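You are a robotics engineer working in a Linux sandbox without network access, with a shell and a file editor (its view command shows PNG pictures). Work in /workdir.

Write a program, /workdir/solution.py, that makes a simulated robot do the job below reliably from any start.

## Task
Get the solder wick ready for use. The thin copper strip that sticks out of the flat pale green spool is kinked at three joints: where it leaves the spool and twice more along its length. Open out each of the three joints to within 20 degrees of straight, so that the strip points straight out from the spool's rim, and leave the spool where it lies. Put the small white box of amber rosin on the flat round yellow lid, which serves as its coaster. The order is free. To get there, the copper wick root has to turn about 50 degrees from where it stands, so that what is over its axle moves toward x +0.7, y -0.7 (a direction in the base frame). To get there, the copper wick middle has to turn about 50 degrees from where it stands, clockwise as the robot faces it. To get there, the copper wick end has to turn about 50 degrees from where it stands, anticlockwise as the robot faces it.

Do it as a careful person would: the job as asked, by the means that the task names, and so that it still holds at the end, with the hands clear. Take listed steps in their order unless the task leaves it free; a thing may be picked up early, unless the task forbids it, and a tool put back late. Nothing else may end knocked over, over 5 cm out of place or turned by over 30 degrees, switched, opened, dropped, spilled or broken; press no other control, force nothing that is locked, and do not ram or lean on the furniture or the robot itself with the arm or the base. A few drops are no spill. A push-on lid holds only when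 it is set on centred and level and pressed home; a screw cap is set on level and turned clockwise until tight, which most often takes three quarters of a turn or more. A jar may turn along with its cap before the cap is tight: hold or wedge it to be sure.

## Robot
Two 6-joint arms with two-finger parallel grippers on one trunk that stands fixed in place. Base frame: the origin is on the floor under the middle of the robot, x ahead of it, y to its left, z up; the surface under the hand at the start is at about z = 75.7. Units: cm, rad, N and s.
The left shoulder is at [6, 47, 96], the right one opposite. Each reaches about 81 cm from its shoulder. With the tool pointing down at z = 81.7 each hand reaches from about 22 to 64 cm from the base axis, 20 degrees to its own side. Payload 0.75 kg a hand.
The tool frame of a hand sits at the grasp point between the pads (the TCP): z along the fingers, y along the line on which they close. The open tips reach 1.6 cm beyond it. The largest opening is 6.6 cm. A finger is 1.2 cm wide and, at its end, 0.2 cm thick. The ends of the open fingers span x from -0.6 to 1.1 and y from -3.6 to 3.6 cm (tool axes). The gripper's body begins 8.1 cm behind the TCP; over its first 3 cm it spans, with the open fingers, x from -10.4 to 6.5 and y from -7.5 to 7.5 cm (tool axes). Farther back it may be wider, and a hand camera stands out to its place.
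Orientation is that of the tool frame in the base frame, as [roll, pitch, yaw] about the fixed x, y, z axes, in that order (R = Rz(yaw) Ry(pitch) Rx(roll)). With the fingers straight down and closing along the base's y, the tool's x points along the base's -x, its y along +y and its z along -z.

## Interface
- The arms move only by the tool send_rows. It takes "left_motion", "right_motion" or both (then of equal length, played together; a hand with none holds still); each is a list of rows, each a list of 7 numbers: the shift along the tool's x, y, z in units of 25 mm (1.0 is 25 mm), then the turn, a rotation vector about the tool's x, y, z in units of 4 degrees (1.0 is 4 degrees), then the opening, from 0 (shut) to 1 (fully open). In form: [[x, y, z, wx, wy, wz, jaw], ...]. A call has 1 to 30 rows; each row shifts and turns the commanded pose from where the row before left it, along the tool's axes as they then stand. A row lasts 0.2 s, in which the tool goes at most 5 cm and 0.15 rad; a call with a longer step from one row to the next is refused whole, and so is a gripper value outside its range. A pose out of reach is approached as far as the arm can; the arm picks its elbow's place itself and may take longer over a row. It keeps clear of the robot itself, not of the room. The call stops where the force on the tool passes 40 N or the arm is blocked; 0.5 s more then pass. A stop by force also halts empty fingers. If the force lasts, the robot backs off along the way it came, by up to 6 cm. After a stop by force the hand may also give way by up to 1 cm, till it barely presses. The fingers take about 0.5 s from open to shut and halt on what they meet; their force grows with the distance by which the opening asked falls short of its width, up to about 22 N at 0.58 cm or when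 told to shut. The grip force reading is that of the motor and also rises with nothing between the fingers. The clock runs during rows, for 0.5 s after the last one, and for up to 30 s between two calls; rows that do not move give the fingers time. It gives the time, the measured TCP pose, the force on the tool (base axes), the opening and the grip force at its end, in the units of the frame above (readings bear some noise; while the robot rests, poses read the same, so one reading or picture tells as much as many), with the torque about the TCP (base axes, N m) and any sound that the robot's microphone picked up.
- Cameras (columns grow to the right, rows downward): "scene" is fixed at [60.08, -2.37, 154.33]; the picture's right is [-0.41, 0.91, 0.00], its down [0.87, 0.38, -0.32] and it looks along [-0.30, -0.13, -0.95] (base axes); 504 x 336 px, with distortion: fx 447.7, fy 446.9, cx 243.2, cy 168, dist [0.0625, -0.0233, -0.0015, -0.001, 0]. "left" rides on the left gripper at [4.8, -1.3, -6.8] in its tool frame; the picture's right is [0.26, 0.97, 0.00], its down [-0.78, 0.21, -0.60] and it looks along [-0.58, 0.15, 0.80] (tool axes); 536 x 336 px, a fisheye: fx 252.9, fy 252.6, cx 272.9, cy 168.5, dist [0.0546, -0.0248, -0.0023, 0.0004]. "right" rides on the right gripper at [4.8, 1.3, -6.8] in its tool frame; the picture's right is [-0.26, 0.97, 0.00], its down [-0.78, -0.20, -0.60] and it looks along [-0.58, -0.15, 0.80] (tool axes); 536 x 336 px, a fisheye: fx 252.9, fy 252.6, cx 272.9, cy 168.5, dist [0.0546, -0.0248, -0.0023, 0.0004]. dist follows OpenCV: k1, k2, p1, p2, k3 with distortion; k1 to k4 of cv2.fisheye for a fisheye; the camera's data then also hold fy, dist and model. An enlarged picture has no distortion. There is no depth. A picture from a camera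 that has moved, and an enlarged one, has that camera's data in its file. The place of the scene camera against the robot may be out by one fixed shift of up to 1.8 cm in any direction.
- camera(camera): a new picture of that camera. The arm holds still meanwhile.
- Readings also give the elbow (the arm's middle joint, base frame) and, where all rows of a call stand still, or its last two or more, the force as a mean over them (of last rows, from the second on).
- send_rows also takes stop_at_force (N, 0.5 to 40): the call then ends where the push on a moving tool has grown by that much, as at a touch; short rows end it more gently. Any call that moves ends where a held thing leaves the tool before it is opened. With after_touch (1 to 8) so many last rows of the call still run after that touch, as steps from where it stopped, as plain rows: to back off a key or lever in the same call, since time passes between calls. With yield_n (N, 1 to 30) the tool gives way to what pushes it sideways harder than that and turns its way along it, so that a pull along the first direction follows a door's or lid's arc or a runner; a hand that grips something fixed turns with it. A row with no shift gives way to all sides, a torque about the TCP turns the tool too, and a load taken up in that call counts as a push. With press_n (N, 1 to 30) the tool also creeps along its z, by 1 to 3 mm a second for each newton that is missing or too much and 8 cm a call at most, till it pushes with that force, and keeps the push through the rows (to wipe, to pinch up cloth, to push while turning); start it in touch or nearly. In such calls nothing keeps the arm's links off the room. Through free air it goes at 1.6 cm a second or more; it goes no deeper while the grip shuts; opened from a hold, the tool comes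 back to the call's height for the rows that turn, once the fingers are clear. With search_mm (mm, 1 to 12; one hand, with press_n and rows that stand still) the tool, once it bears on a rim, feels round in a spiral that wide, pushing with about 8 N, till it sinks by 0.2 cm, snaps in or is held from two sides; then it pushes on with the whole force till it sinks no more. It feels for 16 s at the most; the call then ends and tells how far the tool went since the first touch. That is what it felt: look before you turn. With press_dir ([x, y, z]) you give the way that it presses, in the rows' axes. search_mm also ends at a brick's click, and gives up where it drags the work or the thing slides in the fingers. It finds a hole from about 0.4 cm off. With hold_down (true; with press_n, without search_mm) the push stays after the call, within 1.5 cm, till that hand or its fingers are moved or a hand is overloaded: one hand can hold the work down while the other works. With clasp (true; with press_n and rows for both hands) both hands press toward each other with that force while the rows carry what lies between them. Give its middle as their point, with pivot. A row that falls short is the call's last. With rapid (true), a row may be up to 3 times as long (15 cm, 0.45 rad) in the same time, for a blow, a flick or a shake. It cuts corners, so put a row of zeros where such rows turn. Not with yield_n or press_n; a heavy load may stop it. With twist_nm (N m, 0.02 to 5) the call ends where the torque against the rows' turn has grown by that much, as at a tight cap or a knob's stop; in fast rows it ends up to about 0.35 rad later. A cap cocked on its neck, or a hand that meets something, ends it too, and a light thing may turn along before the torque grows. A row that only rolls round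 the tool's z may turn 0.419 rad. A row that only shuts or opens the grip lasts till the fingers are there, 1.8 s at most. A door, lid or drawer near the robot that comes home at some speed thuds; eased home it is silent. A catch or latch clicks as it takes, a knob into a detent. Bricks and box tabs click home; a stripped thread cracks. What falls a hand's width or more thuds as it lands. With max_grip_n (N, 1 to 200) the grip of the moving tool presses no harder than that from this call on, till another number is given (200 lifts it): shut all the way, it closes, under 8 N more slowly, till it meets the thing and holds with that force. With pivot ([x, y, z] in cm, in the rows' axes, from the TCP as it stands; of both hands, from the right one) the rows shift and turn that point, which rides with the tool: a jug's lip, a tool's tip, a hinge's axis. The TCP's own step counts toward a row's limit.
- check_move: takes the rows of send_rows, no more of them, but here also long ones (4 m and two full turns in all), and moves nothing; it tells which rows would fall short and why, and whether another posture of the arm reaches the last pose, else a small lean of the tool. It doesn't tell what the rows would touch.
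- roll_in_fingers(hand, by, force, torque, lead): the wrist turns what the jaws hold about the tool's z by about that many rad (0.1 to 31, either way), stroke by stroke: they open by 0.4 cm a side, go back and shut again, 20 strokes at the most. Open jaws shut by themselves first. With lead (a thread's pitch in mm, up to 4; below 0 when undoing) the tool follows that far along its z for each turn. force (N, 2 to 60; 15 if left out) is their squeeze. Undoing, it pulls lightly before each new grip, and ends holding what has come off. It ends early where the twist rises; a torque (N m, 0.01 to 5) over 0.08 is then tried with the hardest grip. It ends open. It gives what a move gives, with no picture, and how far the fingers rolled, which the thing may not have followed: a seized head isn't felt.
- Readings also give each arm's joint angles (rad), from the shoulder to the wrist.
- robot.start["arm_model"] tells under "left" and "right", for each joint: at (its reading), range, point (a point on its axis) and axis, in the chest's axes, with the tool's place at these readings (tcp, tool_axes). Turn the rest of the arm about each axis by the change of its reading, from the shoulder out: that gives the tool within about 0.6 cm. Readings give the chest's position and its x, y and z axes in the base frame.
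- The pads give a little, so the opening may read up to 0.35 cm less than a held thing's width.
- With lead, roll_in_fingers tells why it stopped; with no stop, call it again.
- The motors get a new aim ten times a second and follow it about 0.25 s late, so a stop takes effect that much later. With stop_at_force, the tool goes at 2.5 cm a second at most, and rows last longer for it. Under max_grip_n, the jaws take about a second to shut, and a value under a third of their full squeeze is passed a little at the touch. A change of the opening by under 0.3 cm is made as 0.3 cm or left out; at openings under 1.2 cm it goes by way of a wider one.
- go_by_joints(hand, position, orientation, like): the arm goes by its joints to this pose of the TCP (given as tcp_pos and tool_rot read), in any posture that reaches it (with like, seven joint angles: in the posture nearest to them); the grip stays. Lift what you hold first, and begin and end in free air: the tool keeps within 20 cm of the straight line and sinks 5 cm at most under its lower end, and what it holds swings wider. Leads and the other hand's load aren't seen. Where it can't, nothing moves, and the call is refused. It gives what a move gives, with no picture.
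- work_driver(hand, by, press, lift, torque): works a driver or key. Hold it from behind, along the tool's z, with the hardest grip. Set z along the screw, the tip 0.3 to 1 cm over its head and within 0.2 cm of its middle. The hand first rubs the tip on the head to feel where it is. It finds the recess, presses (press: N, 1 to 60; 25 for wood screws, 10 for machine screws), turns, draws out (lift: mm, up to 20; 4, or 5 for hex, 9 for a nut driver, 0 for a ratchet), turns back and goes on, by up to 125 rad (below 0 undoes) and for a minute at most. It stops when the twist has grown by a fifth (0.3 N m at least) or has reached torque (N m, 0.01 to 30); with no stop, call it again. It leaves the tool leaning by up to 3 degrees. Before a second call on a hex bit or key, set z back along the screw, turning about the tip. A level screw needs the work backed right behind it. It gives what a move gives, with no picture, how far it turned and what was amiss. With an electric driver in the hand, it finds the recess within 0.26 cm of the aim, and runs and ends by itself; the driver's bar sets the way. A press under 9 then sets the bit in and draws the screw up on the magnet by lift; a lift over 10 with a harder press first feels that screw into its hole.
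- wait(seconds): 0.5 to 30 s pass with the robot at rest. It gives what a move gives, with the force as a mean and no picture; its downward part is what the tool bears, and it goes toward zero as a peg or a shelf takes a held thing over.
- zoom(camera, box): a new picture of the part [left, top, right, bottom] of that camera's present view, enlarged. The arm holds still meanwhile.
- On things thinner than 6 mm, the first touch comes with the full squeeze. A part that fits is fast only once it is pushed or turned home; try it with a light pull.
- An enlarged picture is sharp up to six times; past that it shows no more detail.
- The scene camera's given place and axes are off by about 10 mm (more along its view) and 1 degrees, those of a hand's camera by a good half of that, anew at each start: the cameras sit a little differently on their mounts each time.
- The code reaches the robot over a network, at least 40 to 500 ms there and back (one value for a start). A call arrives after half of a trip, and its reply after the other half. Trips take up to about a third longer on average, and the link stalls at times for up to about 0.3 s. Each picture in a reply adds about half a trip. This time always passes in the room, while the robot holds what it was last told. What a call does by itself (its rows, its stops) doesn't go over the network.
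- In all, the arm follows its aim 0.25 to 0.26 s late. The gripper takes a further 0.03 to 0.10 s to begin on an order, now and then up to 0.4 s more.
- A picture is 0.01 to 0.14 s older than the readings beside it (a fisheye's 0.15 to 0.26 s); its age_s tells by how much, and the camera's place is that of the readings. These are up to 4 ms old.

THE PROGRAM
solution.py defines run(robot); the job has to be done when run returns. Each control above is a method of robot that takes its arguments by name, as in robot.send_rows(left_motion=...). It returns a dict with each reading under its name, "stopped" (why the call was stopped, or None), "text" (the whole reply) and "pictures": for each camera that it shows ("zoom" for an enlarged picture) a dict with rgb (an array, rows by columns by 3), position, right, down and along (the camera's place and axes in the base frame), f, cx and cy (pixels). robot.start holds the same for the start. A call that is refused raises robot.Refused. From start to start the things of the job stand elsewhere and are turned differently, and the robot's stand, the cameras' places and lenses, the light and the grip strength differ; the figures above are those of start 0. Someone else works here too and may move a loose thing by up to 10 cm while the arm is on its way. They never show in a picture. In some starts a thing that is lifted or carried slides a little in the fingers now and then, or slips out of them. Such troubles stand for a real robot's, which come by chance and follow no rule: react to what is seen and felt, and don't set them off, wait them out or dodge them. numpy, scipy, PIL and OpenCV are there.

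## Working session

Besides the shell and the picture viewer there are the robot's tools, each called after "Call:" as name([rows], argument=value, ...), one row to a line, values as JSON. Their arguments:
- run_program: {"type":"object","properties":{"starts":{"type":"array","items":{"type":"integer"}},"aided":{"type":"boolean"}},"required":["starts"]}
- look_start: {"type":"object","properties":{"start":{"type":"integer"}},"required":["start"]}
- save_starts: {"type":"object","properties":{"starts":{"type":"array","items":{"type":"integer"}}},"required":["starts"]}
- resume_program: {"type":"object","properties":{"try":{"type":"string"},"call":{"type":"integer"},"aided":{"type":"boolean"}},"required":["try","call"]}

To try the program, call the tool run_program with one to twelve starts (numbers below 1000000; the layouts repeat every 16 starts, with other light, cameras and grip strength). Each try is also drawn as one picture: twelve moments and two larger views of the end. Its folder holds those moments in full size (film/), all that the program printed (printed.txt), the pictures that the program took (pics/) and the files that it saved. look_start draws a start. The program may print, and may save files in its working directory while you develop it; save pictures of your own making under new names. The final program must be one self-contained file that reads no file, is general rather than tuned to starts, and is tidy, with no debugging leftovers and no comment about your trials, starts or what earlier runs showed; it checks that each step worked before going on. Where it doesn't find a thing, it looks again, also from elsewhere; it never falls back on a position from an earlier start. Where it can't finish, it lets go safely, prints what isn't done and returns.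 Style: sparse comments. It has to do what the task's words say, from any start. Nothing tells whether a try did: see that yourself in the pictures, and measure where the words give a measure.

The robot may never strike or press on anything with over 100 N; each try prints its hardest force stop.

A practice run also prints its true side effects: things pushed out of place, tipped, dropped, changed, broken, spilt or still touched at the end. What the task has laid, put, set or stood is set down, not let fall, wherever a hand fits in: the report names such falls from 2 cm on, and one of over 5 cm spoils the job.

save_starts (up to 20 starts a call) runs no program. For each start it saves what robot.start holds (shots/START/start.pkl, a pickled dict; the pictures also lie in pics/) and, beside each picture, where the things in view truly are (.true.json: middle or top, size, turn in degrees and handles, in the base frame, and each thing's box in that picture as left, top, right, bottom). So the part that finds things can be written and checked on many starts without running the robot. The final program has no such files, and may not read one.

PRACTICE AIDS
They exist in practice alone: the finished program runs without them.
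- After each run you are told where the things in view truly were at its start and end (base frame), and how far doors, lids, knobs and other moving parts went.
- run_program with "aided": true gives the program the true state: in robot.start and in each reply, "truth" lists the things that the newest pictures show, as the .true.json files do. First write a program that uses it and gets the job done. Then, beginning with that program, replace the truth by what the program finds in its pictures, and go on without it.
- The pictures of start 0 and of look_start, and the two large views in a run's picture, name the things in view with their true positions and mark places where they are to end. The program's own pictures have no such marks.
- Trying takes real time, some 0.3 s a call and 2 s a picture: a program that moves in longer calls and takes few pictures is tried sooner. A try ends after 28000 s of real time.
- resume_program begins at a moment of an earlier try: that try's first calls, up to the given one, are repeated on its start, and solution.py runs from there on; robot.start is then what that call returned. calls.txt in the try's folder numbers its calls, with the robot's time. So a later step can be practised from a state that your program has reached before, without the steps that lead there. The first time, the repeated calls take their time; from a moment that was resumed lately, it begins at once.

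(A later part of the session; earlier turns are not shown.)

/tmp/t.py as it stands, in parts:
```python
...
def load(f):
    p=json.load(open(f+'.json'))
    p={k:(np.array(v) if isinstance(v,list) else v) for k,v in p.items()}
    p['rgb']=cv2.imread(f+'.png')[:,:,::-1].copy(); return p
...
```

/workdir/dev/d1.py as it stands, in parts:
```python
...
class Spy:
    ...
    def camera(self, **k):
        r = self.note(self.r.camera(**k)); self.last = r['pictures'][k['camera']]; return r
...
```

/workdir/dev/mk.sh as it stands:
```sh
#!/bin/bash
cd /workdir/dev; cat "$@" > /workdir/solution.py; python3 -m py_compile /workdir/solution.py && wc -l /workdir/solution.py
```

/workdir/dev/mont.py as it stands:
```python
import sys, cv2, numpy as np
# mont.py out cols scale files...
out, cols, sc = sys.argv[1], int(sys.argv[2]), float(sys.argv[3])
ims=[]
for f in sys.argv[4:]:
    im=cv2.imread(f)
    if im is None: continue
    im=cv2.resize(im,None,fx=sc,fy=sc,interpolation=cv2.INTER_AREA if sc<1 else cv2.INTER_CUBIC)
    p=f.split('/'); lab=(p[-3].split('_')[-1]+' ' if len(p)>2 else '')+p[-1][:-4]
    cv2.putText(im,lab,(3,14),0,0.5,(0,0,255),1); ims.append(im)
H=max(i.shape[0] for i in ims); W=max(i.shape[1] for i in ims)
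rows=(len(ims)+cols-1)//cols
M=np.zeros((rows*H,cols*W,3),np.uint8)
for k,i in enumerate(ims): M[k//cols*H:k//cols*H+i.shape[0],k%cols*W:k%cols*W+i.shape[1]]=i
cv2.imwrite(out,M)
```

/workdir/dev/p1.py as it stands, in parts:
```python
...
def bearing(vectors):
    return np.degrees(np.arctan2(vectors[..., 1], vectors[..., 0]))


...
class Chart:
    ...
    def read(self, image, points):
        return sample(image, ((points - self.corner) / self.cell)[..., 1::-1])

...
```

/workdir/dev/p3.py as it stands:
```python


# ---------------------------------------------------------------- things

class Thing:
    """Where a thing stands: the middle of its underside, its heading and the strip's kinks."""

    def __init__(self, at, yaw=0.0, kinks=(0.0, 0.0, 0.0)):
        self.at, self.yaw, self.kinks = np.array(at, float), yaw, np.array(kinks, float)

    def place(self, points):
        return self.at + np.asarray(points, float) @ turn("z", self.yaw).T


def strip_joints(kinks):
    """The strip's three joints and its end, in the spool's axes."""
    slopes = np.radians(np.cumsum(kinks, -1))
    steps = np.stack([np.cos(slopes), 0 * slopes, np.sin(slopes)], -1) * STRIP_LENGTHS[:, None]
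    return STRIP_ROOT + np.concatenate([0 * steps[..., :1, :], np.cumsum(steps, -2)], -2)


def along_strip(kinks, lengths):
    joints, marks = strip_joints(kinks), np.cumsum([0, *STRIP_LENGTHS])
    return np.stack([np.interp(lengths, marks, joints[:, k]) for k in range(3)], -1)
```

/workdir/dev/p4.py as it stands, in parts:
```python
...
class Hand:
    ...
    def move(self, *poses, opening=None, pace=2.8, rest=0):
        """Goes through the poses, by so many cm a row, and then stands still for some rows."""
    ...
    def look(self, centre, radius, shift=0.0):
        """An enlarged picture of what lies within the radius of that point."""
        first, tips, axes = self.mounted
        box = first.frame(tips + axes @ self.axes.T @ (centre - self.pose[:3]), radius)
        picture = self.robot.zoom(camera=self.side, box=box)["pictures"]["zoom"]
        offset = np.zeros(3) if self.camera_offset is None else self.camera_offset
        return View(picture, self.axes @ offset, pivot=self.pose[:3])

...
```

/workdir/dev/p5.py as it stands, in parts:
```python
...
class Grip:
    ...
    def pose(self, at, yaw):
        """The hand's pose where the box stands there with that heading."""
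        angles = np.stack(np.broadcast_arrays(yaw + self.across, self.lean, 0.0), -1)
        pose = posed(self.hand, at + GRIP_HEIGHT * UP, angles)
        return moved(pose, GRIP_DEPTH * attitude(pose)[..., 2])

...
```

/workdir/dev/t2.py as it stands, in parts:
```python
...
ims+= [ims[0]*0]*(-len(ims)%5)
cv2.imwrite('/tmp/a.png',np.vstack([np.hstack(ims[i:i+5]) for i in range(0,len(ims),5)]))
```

Call:
run_program(starts=[0,3], aided=true)

```text
start 0: the program crashed; ended at 0 s after 0 calls; force stops 0; side effects: none; picture: runs/009_start0/film.png
truly, at the start (base frame, cm): rosin box middle [59.2, -17.9, 76.1], turned 27.0 degrees; flux tub lid middle [54.0, -0.6, 75.4], turned -90.0 degrees; ring light switch middle [42.9, -46.2, 102.3], turned to 44.0 degrees (shut 0.0, open 44.0); microscope head middle [36.2, -50.0, 104.8], slid to -0.0 (shut -2.0, open 2.0); zoom knob middle [32.2, -52.3, 99.7], turned to 0.0 degrees (shut 0.0, open 270.0); flux paste tub middle [42.0, -37.5, 77.8], turned 105.0 degrees; dust blower middle [36.8, -44.7, 78.8]; solder wick spool middle [42.0, -11.0, 75.4], turned -90.0 degrees; microscope cord middle [58.3, -41.9, 85.1]; battery cell pack middle [53.0, -39.3, 78.2], turned -90.0 degrees; heat tape roll middle [51.9, -39.5, 77.0], turned -90.0 degrees; grey chip middle [39.6, -54.2, 76.1], turned -94.0 degrees; green chip middle [40.8, -55.6, 76.1], turned -94.0 degrees; solder paste jar middle [36.6, -58.0, 77.5], turned 10.0 degrees; speakers drawer middle [68.3, 5.7, 86.1], slid to 0.0 (shut 0.0, open 9.5); motors drawer middle [68.3, -1.0, 86.1], slid to 0.0 (shut 0.0, open 9.5)
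truly, at the end (base frame, cm): rosin box middle [59.2, -17.9, 76.1], turned 27.0 degrees; flux tub lid middle [54.0, -0.6, 75.4], turned -90.0 degrees; ring light switch middle [42.9, -46.2, 102.3], turned to 44.0 degrees (shut 0.0, open 44.0); microscope head middle [36.2, -50.0, 104.8], slid to -0.0 (shut -2.0, open 2.0); zoom knob middle [32.2, -52.3, 99.7], turned to 0.0 degrees (shut 0.0, open 270.0); flux paste tub middle [42.0, -37.5, 77.8], turned 105.0 degrees; dust blower middle [36.8, -44.7, 78.8]; solder wick spool middle [42.0, -11.0, 75.4], turned -90.0 degrees; microscope cord middle [58.3, -41.9, 85.1]; battery cell pack middle [53.0, -39.3, 78.2], turned -90.0 degrees; heat tape roll middle [51.9, -39.5, 77.0], turned -90.0 degrees; grey chip middle [39.6, -54.2, 76.1], turned -94.0 degrees; green chip middle [40.8, -55.6, 76.1], turned -94.0 degrees; solder paste jar middle [36.6, -58.0, 77.5], turned 10.0 degrees; speakers drawer middle [68.3, 5.7, 86.1], slid to 0.0 (shut 0.0, open 9.5); motors drawer middle [68.3, -1.0, 86.1], slid to 0.0 (shut 0.0, open 9.5)
truly, parts that move: ring light switch turns from 0 (shut) to 44 (open) degrees: 44 at the start, 44 to 44 on the way, 44 at the end; microscope head slides from -20 (shut) to 20 (open) mm: -0 at the start, -0 to -0 on the way, -0 at the end; zoom knob turns from 0 (shut) to 270 (open) degrees: 0 at the start, 0 to 0 on the way, 0 at the end; speakers drawer slides from 0 (shut) to 95 (open) mm: 0 at the start, 0 to 0 on the way, 0 at the end; motors drawer slides from 0 (shut) to 95 (open) mm: 0 at the start, 0 to 0 on the way, 0 at the end
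Traceback (most recent call last):
  File "solution.py", line 682, in run
    job(robot)
    ~~~^^^^^^^
  File "solution.py", line 689, in job
    t0 = {n: robot.thing(n) for n in NAMES}
             ~~~~~~~~~~~^^^
  File "solution.py", line 671, in thing
    return Thing(at, t['yaw'] + 45, [self.T['copper wick ' + n]['now'] for n in ('root', 'middle', 'end')])
                                     ~~~~~~^^^^^^^^^^^^^^^^^^^^
KeyError: 'copper wick root'

start 3: the program crashed; ended at 0 s after 0 calls; force stops 0; side effects: none; picture: runs/009_start3/film.png
truly, at the start (base frame, cm): rosin box middle [40.9, -5.8, 76.1], turned -147.0 degrees; flux tub lid middle [54.1, 5.0, 75.4], turned -90.0 degrees; flux paste tub middle [45.4, -25.1, 77.8], turned -159.0 degrees; dust blower middle [41.8, -34.7, 78.8]; microscope head middle [41.2, -40.0, 104.8], slid to -0.0 (shut -2.0, open 2.0); solder wick spool middle [47.0, -1.0, 75.4], turned -90.0 degrees; battery cell pack middle [58.0, -29.4, 78.2], turned -90.0 degrees; heat tape roll middle [56.9, -29.5, 77.0], turned -90.0 degrees; microscope cord middle [63.3, -31.9, 85.1]; grey chip middle [44.6, -44.2, 76.1], turned -94.0 degrees; ports drawer middle [68.4, -2.1, 86.1], slid to 0.0 (shut 0.0, open 9.5); green chip middle [45.8, -45.6, 76.1], turned -94.0 degrees; solder paste jar middle [41.6, -48.0, 77.5], turned 10.0 degrees; keys drawer middle [68.4, -2.1, 81.4], slid to 0.0 (shut 0.0, open 9.5); paste jar lid middle [48.5, -48.1, 76.4], turned -90.0 degrees; motors drawer middle [68.4, 4.6, 86.1], slid to 0.0 (shut 0.0, open 9.5)
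truly, at the end (base frame, cm): rosin box middle [40.9, -5.8, 76.1], turned -147.0 degrees; flux tub lid middle [54.1, 5.0, 75.4], turned -90.0 degrees; flux paste tub middle [45.4, -25.1, 77.8], turned -159.0 degrees; dust blower middle [41.8, -34.7, 78.8]; microscope head middle [41.2, -40.0, 104.8], slid to -0.0 (shut -2.0, open 2.0); solder wick spool middle [47.0, -1.0, 75.4], turned -90.0 degrees; battery cell pack middle [58.0, -29.4, 78.2], turned -90.0 degrees; heat tape roll middle [56.9, -29.5, 77.0], turned -90.0 degrees; microscope cord middle [63.3, -31.9, 85.1]; grey chip middle [44.6, -44.2, 76.1], turned -94.0 degrees; ports drawer middle [68.4, -2.1, 86.1], slid to 0.0 (shut 0.0, open 9.5); green chip middle [45.8, -45.6, 76.1], turned -94.0 degrees; solder paste jar middle [41.6, -48.0, 77.5], turned 10.0 degrees; keys drawer middle [68.4, -2.1, 81.4], slid to 0.0 (shut 0.0, open 9.5); paste jar lid middle [48.5, -48.1, 76.4], turned -90.0 degrees; motors drawer middle [68.4, 4.6, 86.1], slid to 0.0 (shut 0.0, open 9.5)
truly, parts that move: microscope head slides from -20 (shut) to 20 (open) mm: -0 at the start, -0 to -0 on the way, -0 at the end; ports drawer slides from 0 (shut) to 95 (open) mm: 0 at the start, 0 to 0 on the way, 0 at the end; keys drawer slides from 0 (shut) to 95 (open) mm: 0 at the start, 0 to 0 on the way, 0 at the end; motors drawer slides from 0 (shut) to 95 (open) mm: 0 at the start, 0 to 0 on the way, 0 at the end
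Traceback (most recent call last):
  File "solution.py", line 682, in run
    job(robot)
    ~~~^^^^^^^
  File "solution.py", line 689, in job
    t0 = {n: robot.thing(n) for n in NAMES}
             ~~~~~~~~~~~^^^
  File "solution.py", line 671, in thing
    return Thing(at, t['yaw'] + 45, [self.T['copper wick ' + n]['now'] for n in ('root', 'middle', 'end')])
                                     ~~~~~~^^^^^^^^^^^^^^^^^^^^
KeyError: 'copper wick root'
```

```bash
cd /workdir; python3 - <<'EOF'
p='/workdir/dev/d1.py'; s=open(p).read()
s=s.replace("[self.T['copper wick ' + n]['now'] for n in ('root', 'middle', 'end')]","[self.T.get('copper wick ' + n, {'now': d})['now'] for n, d in (('root', 50), ('middle', -50), ('end', 50))]")
open(p,'w').write(s)
EOF
dev/mk.sh p1.py p2.py p3.py p4.py p5.py d1.py
```

```text
753 /workdir/solution.py
```

Call:
run_program(starts=[0,3], aided=true)

```text
start 0: the program crashed; ended at 79 s after 73 calls; force stops 0; side effects: scope head is still touched; picture: runs/010_start0/film.png
truly, at the start (base frame, cm): rosin box middle [59.2, -17.9, 76.1], turned 27.0 degrees; flux tub lid middle [54.0, -0.6, 75.4], turned -90.0 degrees; ring light switch middle [42.9, -46.2, 102.3], turned to 44.0 degrees (shut 0.0, open 44.0); microscope head middle [36.2, -50.0, 104.8], slid to -0.0 (shut -2.0, open 2.0); zoom knob middle [32.2, -52.3, 99.7], turned to 0.0 degrees (shut 0.0, open 270.0); flux paste tub middle [42.0, -37.5, 77.8], turned 105.0 degrees; dust blower middle [36.8, -44.7, 78.8]; solder wick spool middle [42.0, -11.0, 75.4], turned -90.0 degrees; microscope cord middle [58.3, -41.9, 85.1]; battery cell pack middle [53.0, -39.3, 78.2], turned -90.0 degrees; heat tape roll middle [51.9, -39.5, 77.0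], turned -90.0 degrees; grey chip middle [39.6, -54.2, 76.1], turned -94.0 degrees; green chip middle [40.8, -55.6, 76.1], turned -94.0 degrees; solder paste jar middle [36.6, -58.0, 77.5], turned 10.0 degrees; speakers drawer middle [68.3, 5.7, 86.1], slid to 0.0 (shut 0.0, open 9.5); motors drawer middle [68.3, -1.0, 86.1], slid to 0.0 (shut 0.0, open 9.5)
truly, at the end (base frame, cm): rosin box middle [59.1, -23.1, 76.1], turned 35.0 degrees; flux tub lid middle [54.0, -0.6, 75.4], turned -90.0 degrees; keys drawer middle [68.3, -7.7, 81.4], slid to 0.0 (shut 0.0, open 9.5); suckers drawer middle [68.3, -7.7, 76.7], slid to 0.0 (shut 0.0, open 9.5); ports drawer middle [68.3, -7.7, 86.1], slid to 0.0 (shut 0.0, open 9.5); solder wick spool middle [42.0, -11.3, 75.4], turned -92.0 degrees; microscope plug middle [72.5, -32.5, 79.2], turned -90.0 degrees; battery cell pack middle [53.0, -39.3, 78.2], turned -90.0 degrees; heat tape roll middle [51.9, -39.5, 77.0], turned -90.0 degrees; trays drawer middle [68.3, -1.0, 81.4], slid to 0.0 (shut 0.0, open 9.5); flex drawer middle [68.3, -1.0, 76.7], slid to 0.0 (shut 0.0, open 9.5); microscope cord middle [58.3, -41.9, 85.1]; motors drawer middle [68.3, -1.0, 86.1], slid to 0.0 (shut 0.0, open 9.5); flux paste tub middle [42.0, -37.5, 77.8], turned 105.0 degrees; parts cabinet middle [69.2, 2.4, 82.2], turned -90.0 degrees; shields drawer middle [68.3, 5.7, 81.4], slid to 0.0 (shut 0.0, open 9.5)
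truly, parts that move: ring light switch turns from 0 (shut) to 44 (open) degrees: 44 at the start, 44 to 44 on the way, 44 at the end; microscope head slides from -20 (shut) to 20 (open) mm: -0 at the start, -0 to -0 on the way, -0 at the end; zoom knob turns from 0 (shut) to 270 (open) degrees: 0 at the start, 0 to 0 on the way, 0 at the end; speakers drawer slides from 0 (shut) to 95 (open) mm: 0 at the start, 0 to 0 on the way, 0 at the end; motors drawer slides from 0 (shut) to 95 (open) mm: 0 at the start, 0 to 0 on the way, 0 at the end; copper wick root turns from -60 (shut) to 60 (open) degrees: 49.9 at the start, -9.8 to 49.9 on the way, -7 at the end; copper wick middle turns from -60 (shut) to 60 (open) degrees: -50 at the start, -50.7 to 10.1 on the way, 4.3 at the end; copper wick end turns from -60 (shut) to 60 (open) degrees: 50 at the start, 2.6 to 50 on the way, 2.6 at the end
press 0.0 right [90.  0.  0.]
offset right [0.2  0.75 0.28]
pressed True 75.19 [ 41.8 -11.   75. ] -46.0 [-9.4  9.2 49.9]
pressed True 75.17 [ 42.  -11.3  75. ] -47.0 [-7.   4.3  2.6]
box 2.8 right 0 30 [54.  -0.6 75.9]
Traceback (most recent call last):
  File "solution.py", line 682, in run
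    job(robot)
    ~~~^^^^^^^
  File "solution.py", line 740, in job
    hand.glide(moved(g.pose(box.at, box.yaw), 2.2 * UP), rest=1); box = sight(hand, 'box', 'near')
    ~~~~~~~~~~^^^^^^^^^^^^^^^^^^^^^^^^^^^^^^^^^^^^^^^^^^^^^^^^^^
  File "solution.py", line 421, in glide
    self.go(point, pace=1.3, rest=rest if k == count else 0)
    ~~~~~~~^^^^^^^^^^^^^^^^^^^^^^^^^^^^^^^^^^^^^^^^^^^^^^^^^
  File "solution.py", line 414, in go
    self.move(moved(pose, self.aim[:3] - self.pose[:3]), **how)
    ~~~~~~~~~^^^^^^^^^^^^^^^^^^^^^^^^^^^^^^^^^^^^^^^^^^^^^^^^^^
  File "solution.py", line 409, in move
    raise Trouble(f"the {self.side} hand was stopped: {reply['stopped']}")
<run_path>.Trouble: the right hand was stopped: stopped in row 2 (right hand): the arm was blocked (upper arm on something outside); the commanded pose is now the measured one

start 3: the program ran to its end; ended at 139 s after 109 calls; force stops 0; side effects: none; picture: runs/010_start3/film.png
truly, at the start (base frame, cm): rosin box middle [40.9, -5.8, 76.1], turned -147.0 degrees; flux tub lid middle [54.1, 5.0, 75.4], turned -90.0 degrees; flux paste tub middle [45.4, -25.1, 77.8], turned -159.0 degrees; dust blower middle [41.8, -34.7, 78.8]; microscope head middle [41.2, -40.0, 104.8], slid to -0.0 (shut -2.0, open 2.0); solder wick spool middle [47.0, -1.0, 75.4], turned -90.0 degrees; battery cell pack middle [58.0, -29.4, 78.2], turned -90.0 degrees; heat tape roll middle [56.9, -29.5, 77.0], turned -90.0 degrees; microscope cord middle [63.3, -31.9, 85.1]; grey chip middle [44.6, -44.2, 76.1], turned -94.0 degrees; ports drawer middle [68.4, -2.1, 86.1], slid to 0.0 (shut 0.0, open 9.5); green chip middle [45.8, -45.6, 76.1], turned -94.0 degrees; solder paste jar middle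 [41.6, -48.0, 77.5], turned 10.0 degrees; keys drawer middle [68.4, -2.1, 81.4], slid to 0.0 (shut 0.0, open 9.5); paste jar lid middle [48.5, -48.1, 76.4], turned -90.0 degrees; motors drawer middle [68.4, 4.6, 86.1], slid to 0.0 (shut 0.0, open 9.5)
truly, at the end (base frame, cm): rosin box middle [54.2, 4.9, 77.0], turned -89.0 degrees; flux tub lid middle [53.7, 4.7, 75.4], turned -91.0 degrees; zoom knob middle [37.2, -42.3, 99.7], turned to 0.0 degrees (shut 0.0, open 270.0); microscope head middle [41.2, -40.0, 104.8], slid to -0.0 (shut -2.0, open 2.0); dust blower middle [41.8, -34.7, 78.8]; flux paste tub middle [45.4, -25.1, 77.8], turned -159.0 degrees
truly, parts that move: microscope head slides from -20 (shut) to 20 (open) mm: -0 at the start, -0 to -0 on the way, -0 at the end; ports drawer slides from 0 (shut) to 95 (open) mm: 0 at the start, 0 to 0 on the way, 0 at the end; keys drawer slides from 0 (shut) to 95 (open) mm: 0 at the start, 0 to 0 on the way, 0 at the end; motors drawer slides from 0 (shut) to 95 (open) mm: 0 at the start, 0 to 0 on the way, 0 at the end; zoom knob turns from 0 (shut) to 270 (open) degrees: 0 at the start, 0 to 0 on the way, 0 at the end; copper wick root turns from -60 (shut) to 60 (open) degrees: 49.9 at the start, 5.6 to 49.9 on the way, 6.3 at the end; copper wick middle turns from -60 (shut) to 60 (open) degrees: -50 at the start, -51.2 to -21.1 on the way, -22.3 at the end; copper wick end turns from -60 (shut) to 60 (open) degrees: 50 at the start, 18.2 to 50 on the way, 18.2 at the end
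press 1.0 right [ 90.  10. -12.]
offset right [ 0.01 -0.92  0.72]
pressed True 75.34 [46.9 -0.6 75. ] -43.0 [  5.6 -21.1  49.9]
pressed True 75.3 [46.9 -0.6 75. ] -42.0 [  6.3 -22.3  18.2]
box 1.8 left 90 30 [54.1  5.  75.9]
offset left [ 0.49 -0.01 -0.83]
at [ 0.01  0.09  0.05 -0.1   0.19  0.09]
width 4.74 [-0.1 -0.2  0. ] 0.0
lifted 4.74 [-0.55  0.65 -0.78  0.01 -2.1  -0.09] [40.4 -5.2 76.4]
half 4.74 [ 0.1  -0.18  0.77 -0.41 -0.09 -0.02] [47.8 -0.5 78.1]
over 4.74 [ 0.03 -0.03  0.02 -0.09 -0.21 -0.21] [54.5  5.1 77.4]
set True [ 0.2  -0.24 -0.23  0.61  0.48 -0.72]
left [ 0.1 -0.1  0. ] 0
```

View /workdir/runs/010_start0/film.png

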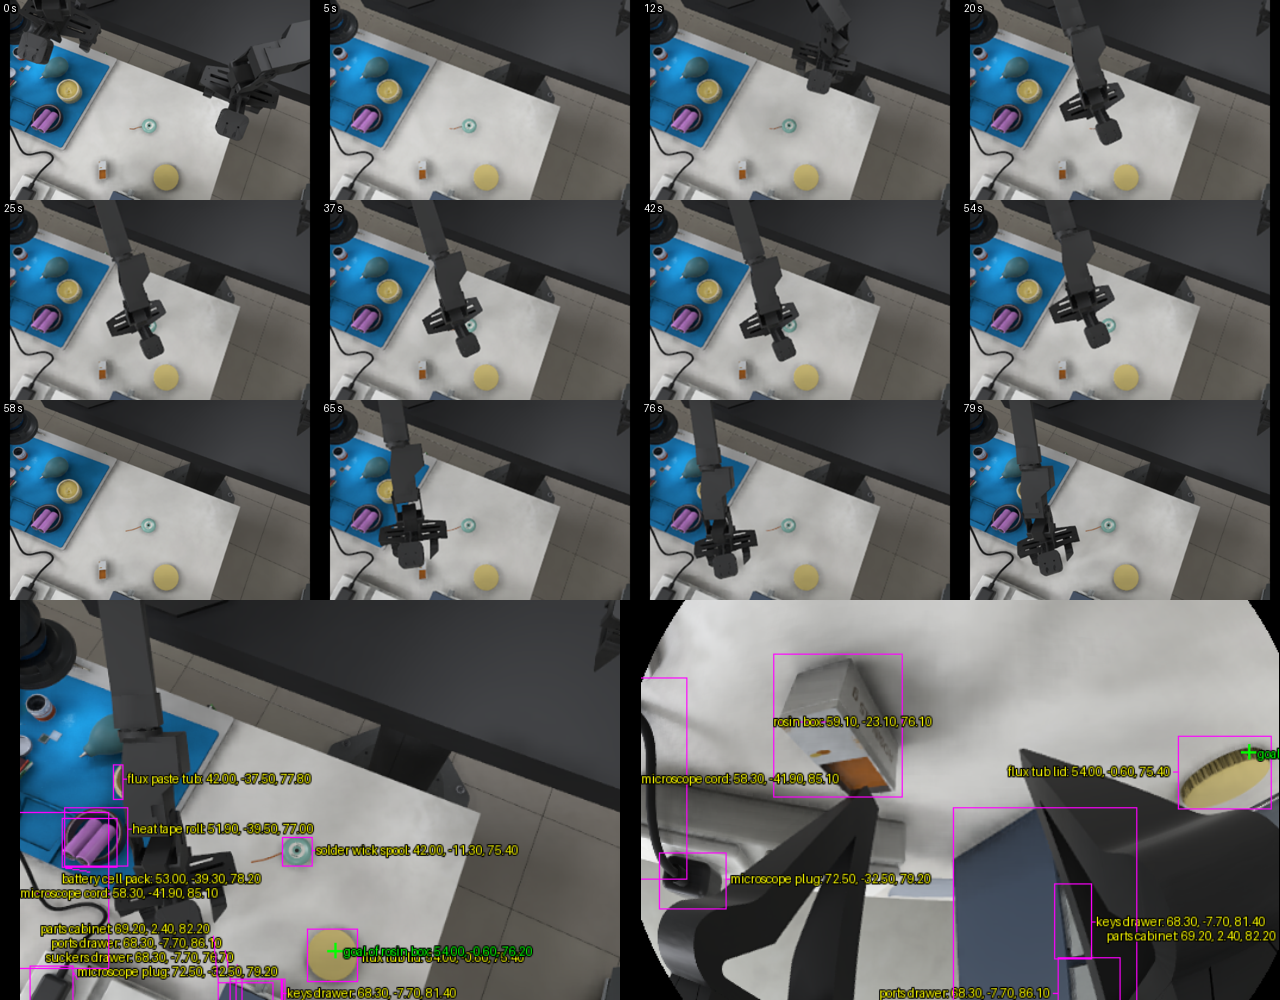

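```bash
cd /workdir; cat > dev/lm.py <<'EOF'
import sys,pickle,cv2,numpy as np
# lm.py run cols scale [kinds/names filter...]
L=pickle.load(open(f'/workdir/runs/{sys.argv[1]}/log.pkl','rb')); cols=int(sys.argv[2]); sz=int(sys.argv[3]); F=sys.argv[4:]
ims=[]
for i,d in enumerate(L):
    if F and not(d['kind'] in F or str(d['name'])+':' in [f for f in F] and 'side' in d or str(i) in F): continue
    im=d['pic']['rgb'][:,:,::-1]; k=sz/max(im.shape[:2]); im=cv2.resize(im,None,fx=k,fy=k,interpolation=cv2.INTER_AREA)
    o=np.zeros((sz,sz,3),np.uint8); o[:im.shape[0],:im.shape[1]]=im[:sz,:sz]
    cv2.putText(o,f"{i} {d['kind']} {d['name']}",(3,14),0,.5,(0,0,255),1); ims.append(o)
ims+=[ims[0]*0]*(-len(ims)%cols)
cv2.imwrite('/tmp/a.png',np.vstack([np.hstack(ims[i:i+cols]) for i in range(0,len(ims),cols)]))
EOF
python3 dev/lm.py 010_start3 6 280 tips spool: box: lid:; tail -5 runs/010_start0/calls.txt | cut -c1-400
```

```text
69 75.1 s send_rows
70 76.0 s send_rows
71 76.9 s send_rows
72 77.9 s send_rows
73 79.2 s send_rows
```

View /tmp/a.png

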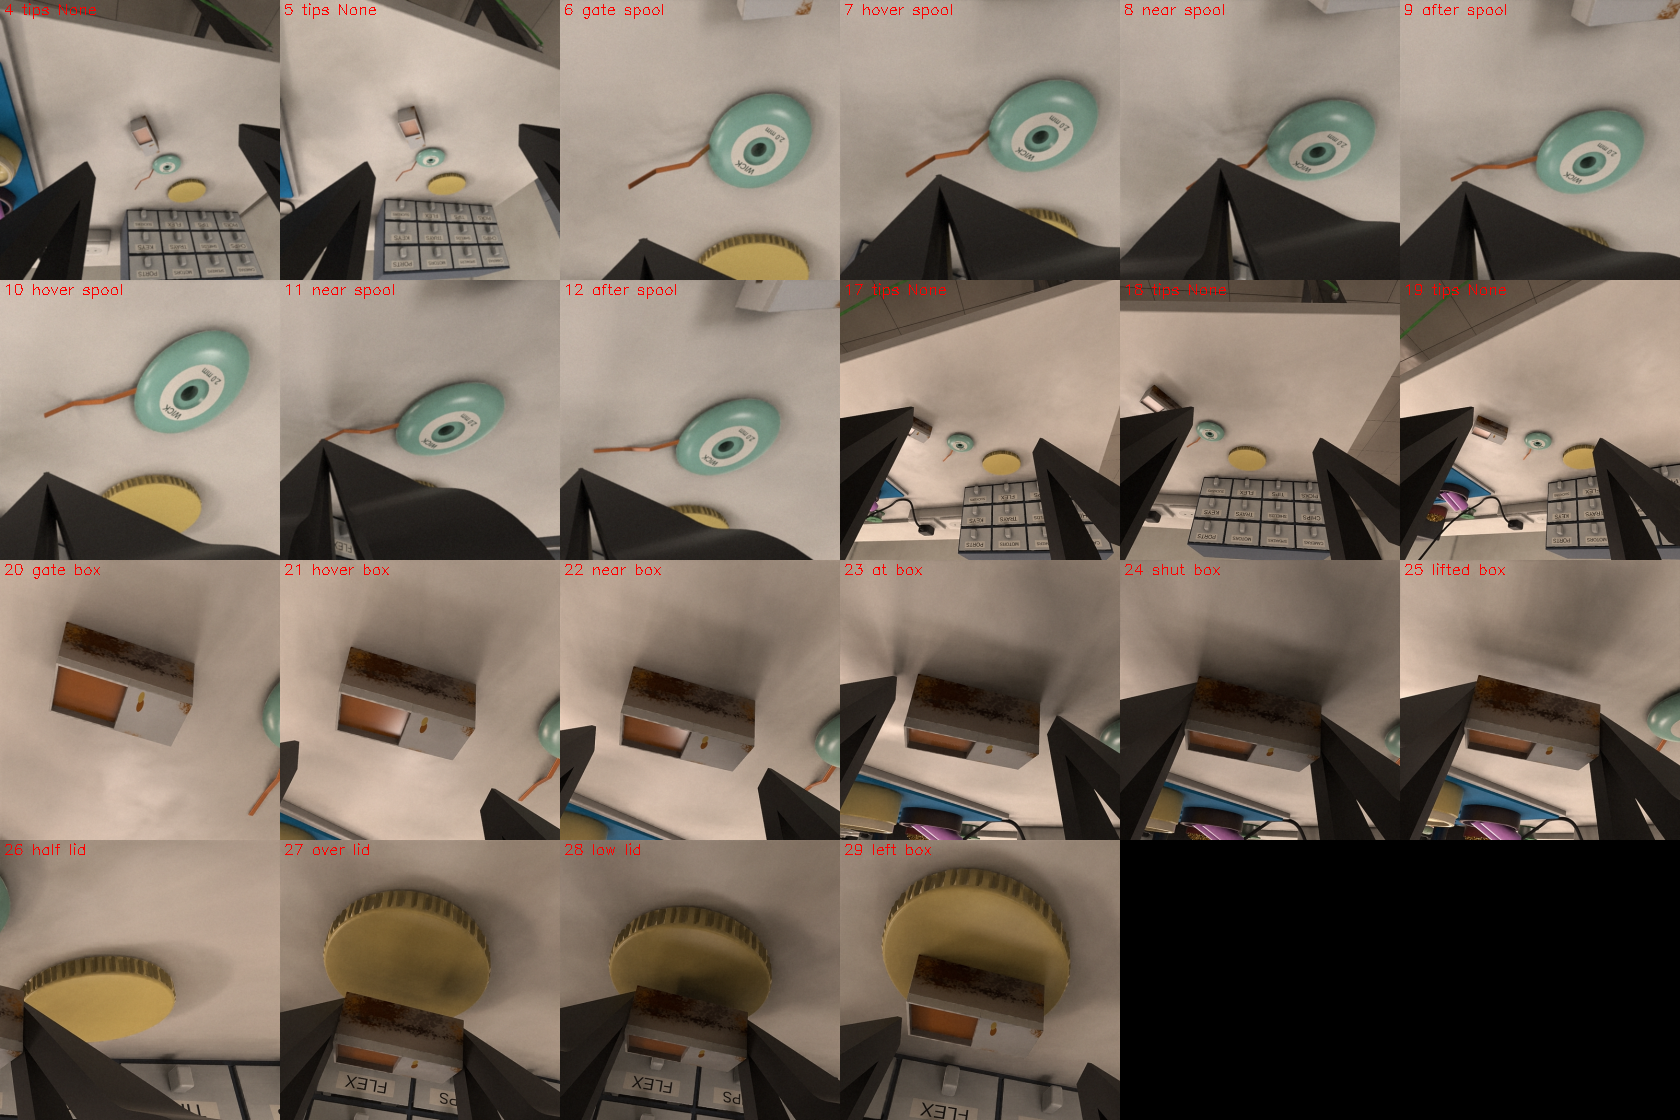

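```bash
cd /workdir; ls runs/005_start13/pics | tr '\n' ' '; python3 dev/mont.py /tmp/a.png 3 1.1 $(ls runs/005_start13/pics/*left.png | tail -4) $(ls runs/005_start13/pics/*scene.png | tail -1) runs/006_start15/pics/002_scene.png runs/006_start3/pics/002_scene.png runs/006_start14/pics/002_scene.png runs/006_start12/pics/002_scene.png
```

```text
000_left.json 000_left.png 000_right.json 000_right.png 000_scene.json 000_scene.png 004_zoom.json 004_zoom.png 005_left.json 005_left.png 007_zoom.json 007_zoom.png 009_zoom.json 009_zoom.png 010_left.json 010_left.png 013_left.json 013_left.png 015_left.json 015_left.png 016_scene.json 016_scene.png 
```

View /tmp/a.png

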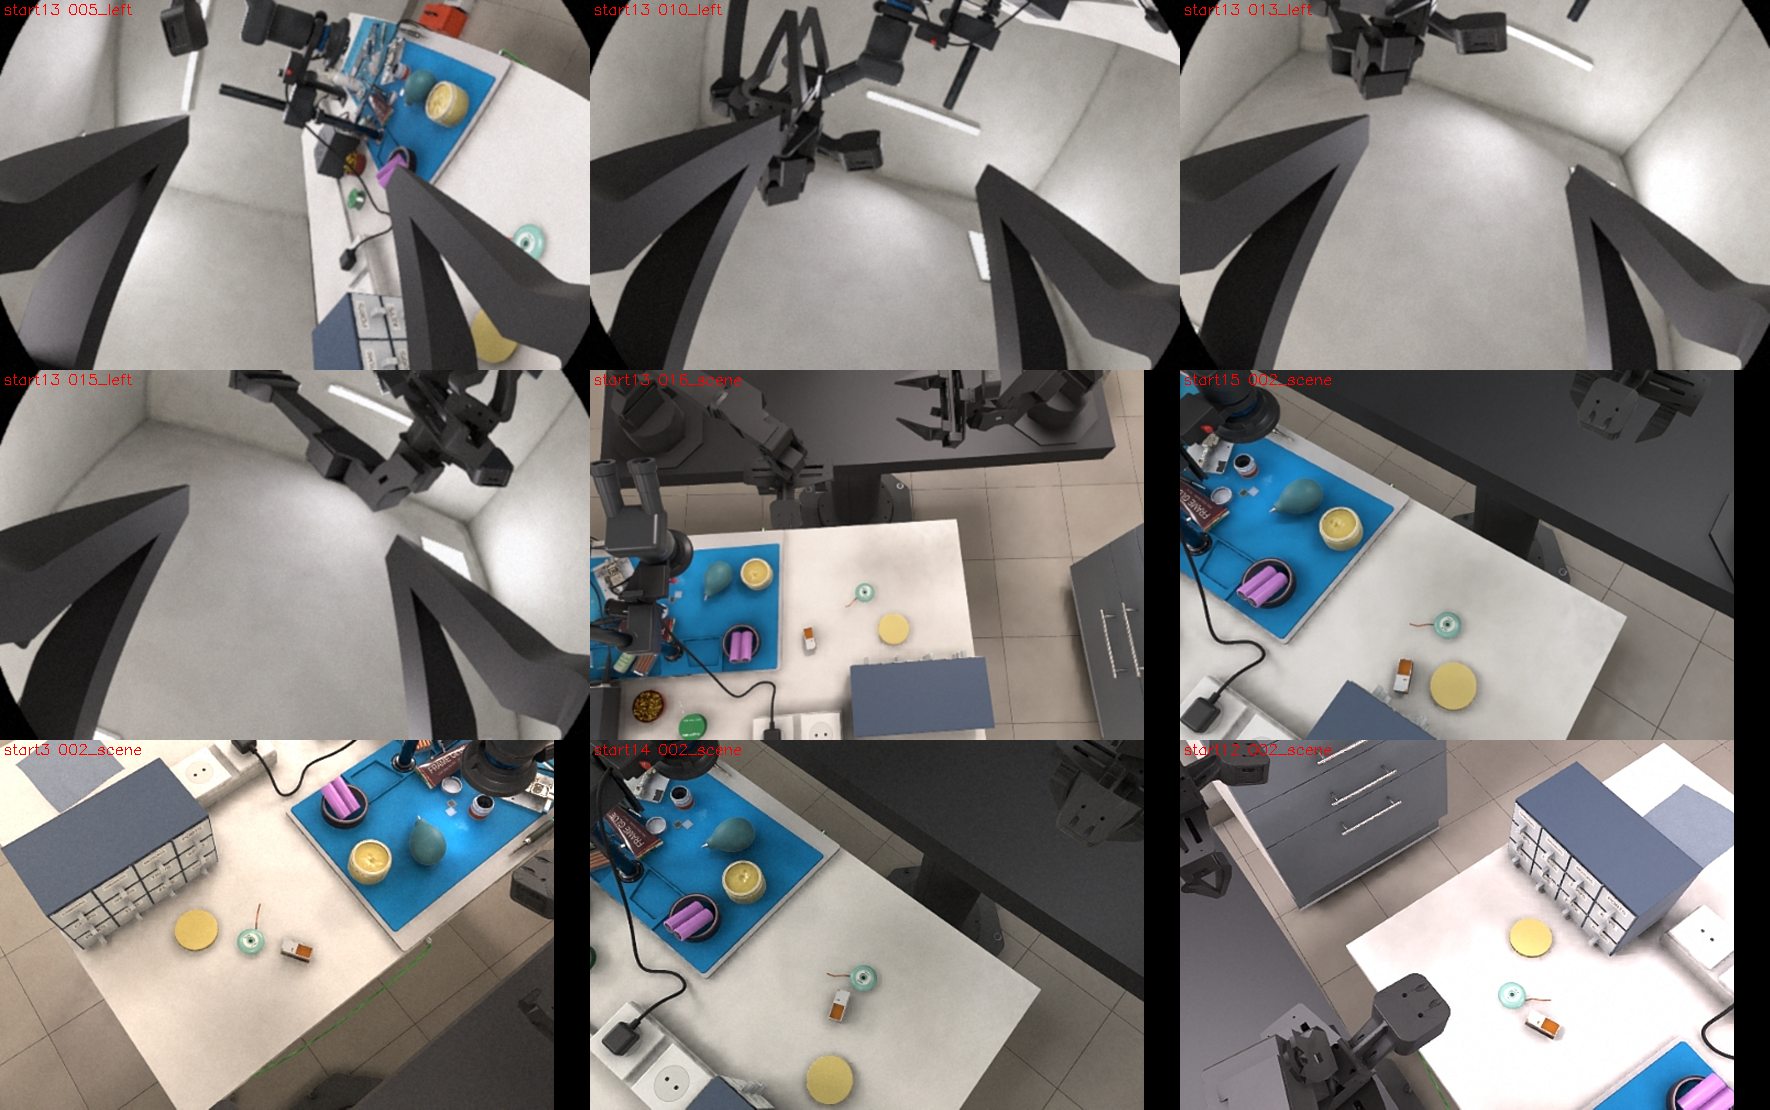

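```bash
cd /workdir; cat > dev/e6.py <<'EOF'

import pickle
np.set_printoptions(precision=2, suppress=True, linewidth=160)
def run(robot):
    s = robot.start
    print(s['right_joint angles'], s['right_elbow'], s['right_tcp_pos'], s['right_tool_rot'])
    first = pickle.load(open('/workdir/shots/0/start.pkl', 'rb'))
    class R:
        start = first
        send_rows = staticmethod(robot.send_rows); zoom = staticmethod(robot.zoom)
    h = Hand(R, 'left'); h.read(s); h.aim = h.pose.copy()
    log = []
    tgt = np.array([24, -44, 113.])
    for p in ([30, 8, 108], [42, -2, 112], [18, -6, 112], [14, -8, 128]):
        p = np.array(p, float); w = tgt - p
        lean = np.degrees(np.arctan2(np.hypot(*w[:2]), -w[2])) - 42
        try: h.move(np.array([*p, bearing(w), lean, 0]), rest=1)
        except Trouble as e: print(e)
        h.look(tgt, 24); 
    robot.camera(camera='scene')
EOF
dev/mk.sh p1.py p2.py p3.py p4.py p5.py e6.py
```

```text
661 /workdir/solution.py
```

Call:
resume_program(try="010_start0", call=73, aided=true)

```text
start 0: the program ran to its end; ended at 95 s after 9 calls; force stops 0; side effects: scope head is still touched; picture: runs/011_start0/film.png
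truly, at the start (base frame, cm): rosin box middle [59.2, -17.9, 76.1], turned 27.0 degrees; flux tub lid middle [54.0, -0.6, 75.4], turned -90.0 degrees; ring light switch middle [42.9, -46.2, 102.3], turned to 44.0 degrees (shut 0.0, open 44.0); microscope head middle [36.2, -50.0, 104.8], slid to -0.0 (shut -2.0, open 2.0); zoom knob middle [32.2, -52.3, 99.7], turned to 0.0 degrees (shut 0.0, open 270.0); flux paste tub middle [42.0, -37.5, 77.8], turned 105.0 degrees; dust blower middle [36.8, -44.7, 78.8]; solder wick spool middle [42.0, -11.0, 75.4], turned -90.0 degrees; microscope cord middle [58.3, -41.9, 85.1]; battery cell pack middle [53.0, -39.3, 78.2], turned -90.0 degrees; heat tape roll middle [51.9, -39.5, 77.0], turned -90.0 degrees; grey chip middle [39.6, -54.2, 76.1], turned -94.0 degrees; green chip middle [40.8, -55.6, 76.1], turned -94.0 degrees; solder paste jar middle [36.6, -58.0, 77.5], turned 10.0 degrees; speakers drawer middle [68.3, 5.7, 86.1], slid to 0.0 (shut 0.0, open 9.5); motors drawer middle [68.3, -1.0, 86.1], slid to 0.0 (shut 0.0, open 9.5)
truly, at the end (base frame, cm): rosin box middle [59.1, -23.1, 76.1], turned 35.0 degrees; flux tub lid middle [54.0, -0.6, 75.4], turned -90.0 degrees; keys drawer middle [68.3, -7.7, 81.4], slid to 0.0 (shut 0.0, open 9.5); suckers drawer middle [68.3, -7.7, 76.7], slid to 0.0 (shut 0.0, open 9.5); ports drawer middle [68.3, -7.7, 86.1], slid to 0.0 (shut 0.0, open 9.5); solder wick spool middle [42.0, -11.3, 75.4], turned -92.0 degrees; microscope plug middle [72.5, -32.5, 79.2], turned -90.0 degrees; battery cell pack middle [53.0, -39.3, 78.2], turned -90.0 degrees; heat tape roll middle [51.9, -39.5, 77.0], turned -90.0 degrees; trays drawer middle [68.3, -1.0, 81.4], slid to 0.0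 (shut 0.0, open 9.5); flex drawer middle [68.3, -1.0, 76.7], slid to 0.0 (shut 0.0, open 9.5); microscope cord middle [58.3, -42.0, 85.1]; motors drawer middle [68.3, -1.0, 86.1], slid to 0.0 (shut 0.0, open 9.5); flux paste tub middle [42.0, -37.5, 77.8], turned 105.0 degrees; parts cabinet middle [69.2, 2.4, 82.2], turned -90.0 degrees; shields drawer middle [68.3, 5.7, 81.4], slid to 0.0 (shut 0.0, open 9.5)
truly, parts that move: ring light switch turns from 0 (shut) to 44 (open) degrees: 44 at the start, 44 to 44 on the way, 44 at the end; microscope head slides from -20 (shut) to 20 (open) mm: -0 at the start, -0 to -0 on the way, -0 at the end; zoom knob turns from 0 (shut) to 270 (open) degrees: 0 at the start, 0 to 0 on the way, 0 at the end; speakers drawer slides from 0 (shut) to 95 (open) mm: 0 at the start, 0 to 0 on the way, 0 at the end; motors drawer slides from 0 (shut) to 95 (open) mm: 0 at the start, 0 to 0 on the way, 0 at the end; ports drawer slides from 0 (shut) to 95 (open) mm: 0 at the start, 0 to 0 on the way, 0 at the end; keys drawer slides from 0 (shut) to 95 (open) mm: 0 at the start, 0 to 0 on the way, 0 at the end; trays drawer slides from 0 (shut) to 95 (open) mm: 0 at the start, 0 to 0 on the way, 0 at the end
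[0.435, 0.731, 0.0, 1.445, 0.204, 0.501, -0.358] [28.19, -36.71, 114.3] [57.94, -20.74, 79.53] [3.134, 0.482, -2.508]
```

```bash
cd /workdir; ls runs/011_start0/pics; python3 dev/mont.py /tmp/a.png 2 1.5 runs/011_start0/pics/*zoom.png
```

```text
090_zoom.json
090_zoom.png
092_zoom.json
092_zoom.png
095_zoom.json
095_zoom.png
097_zoom.json
097_zoom.png
098_scene.json
098_scene.png
```

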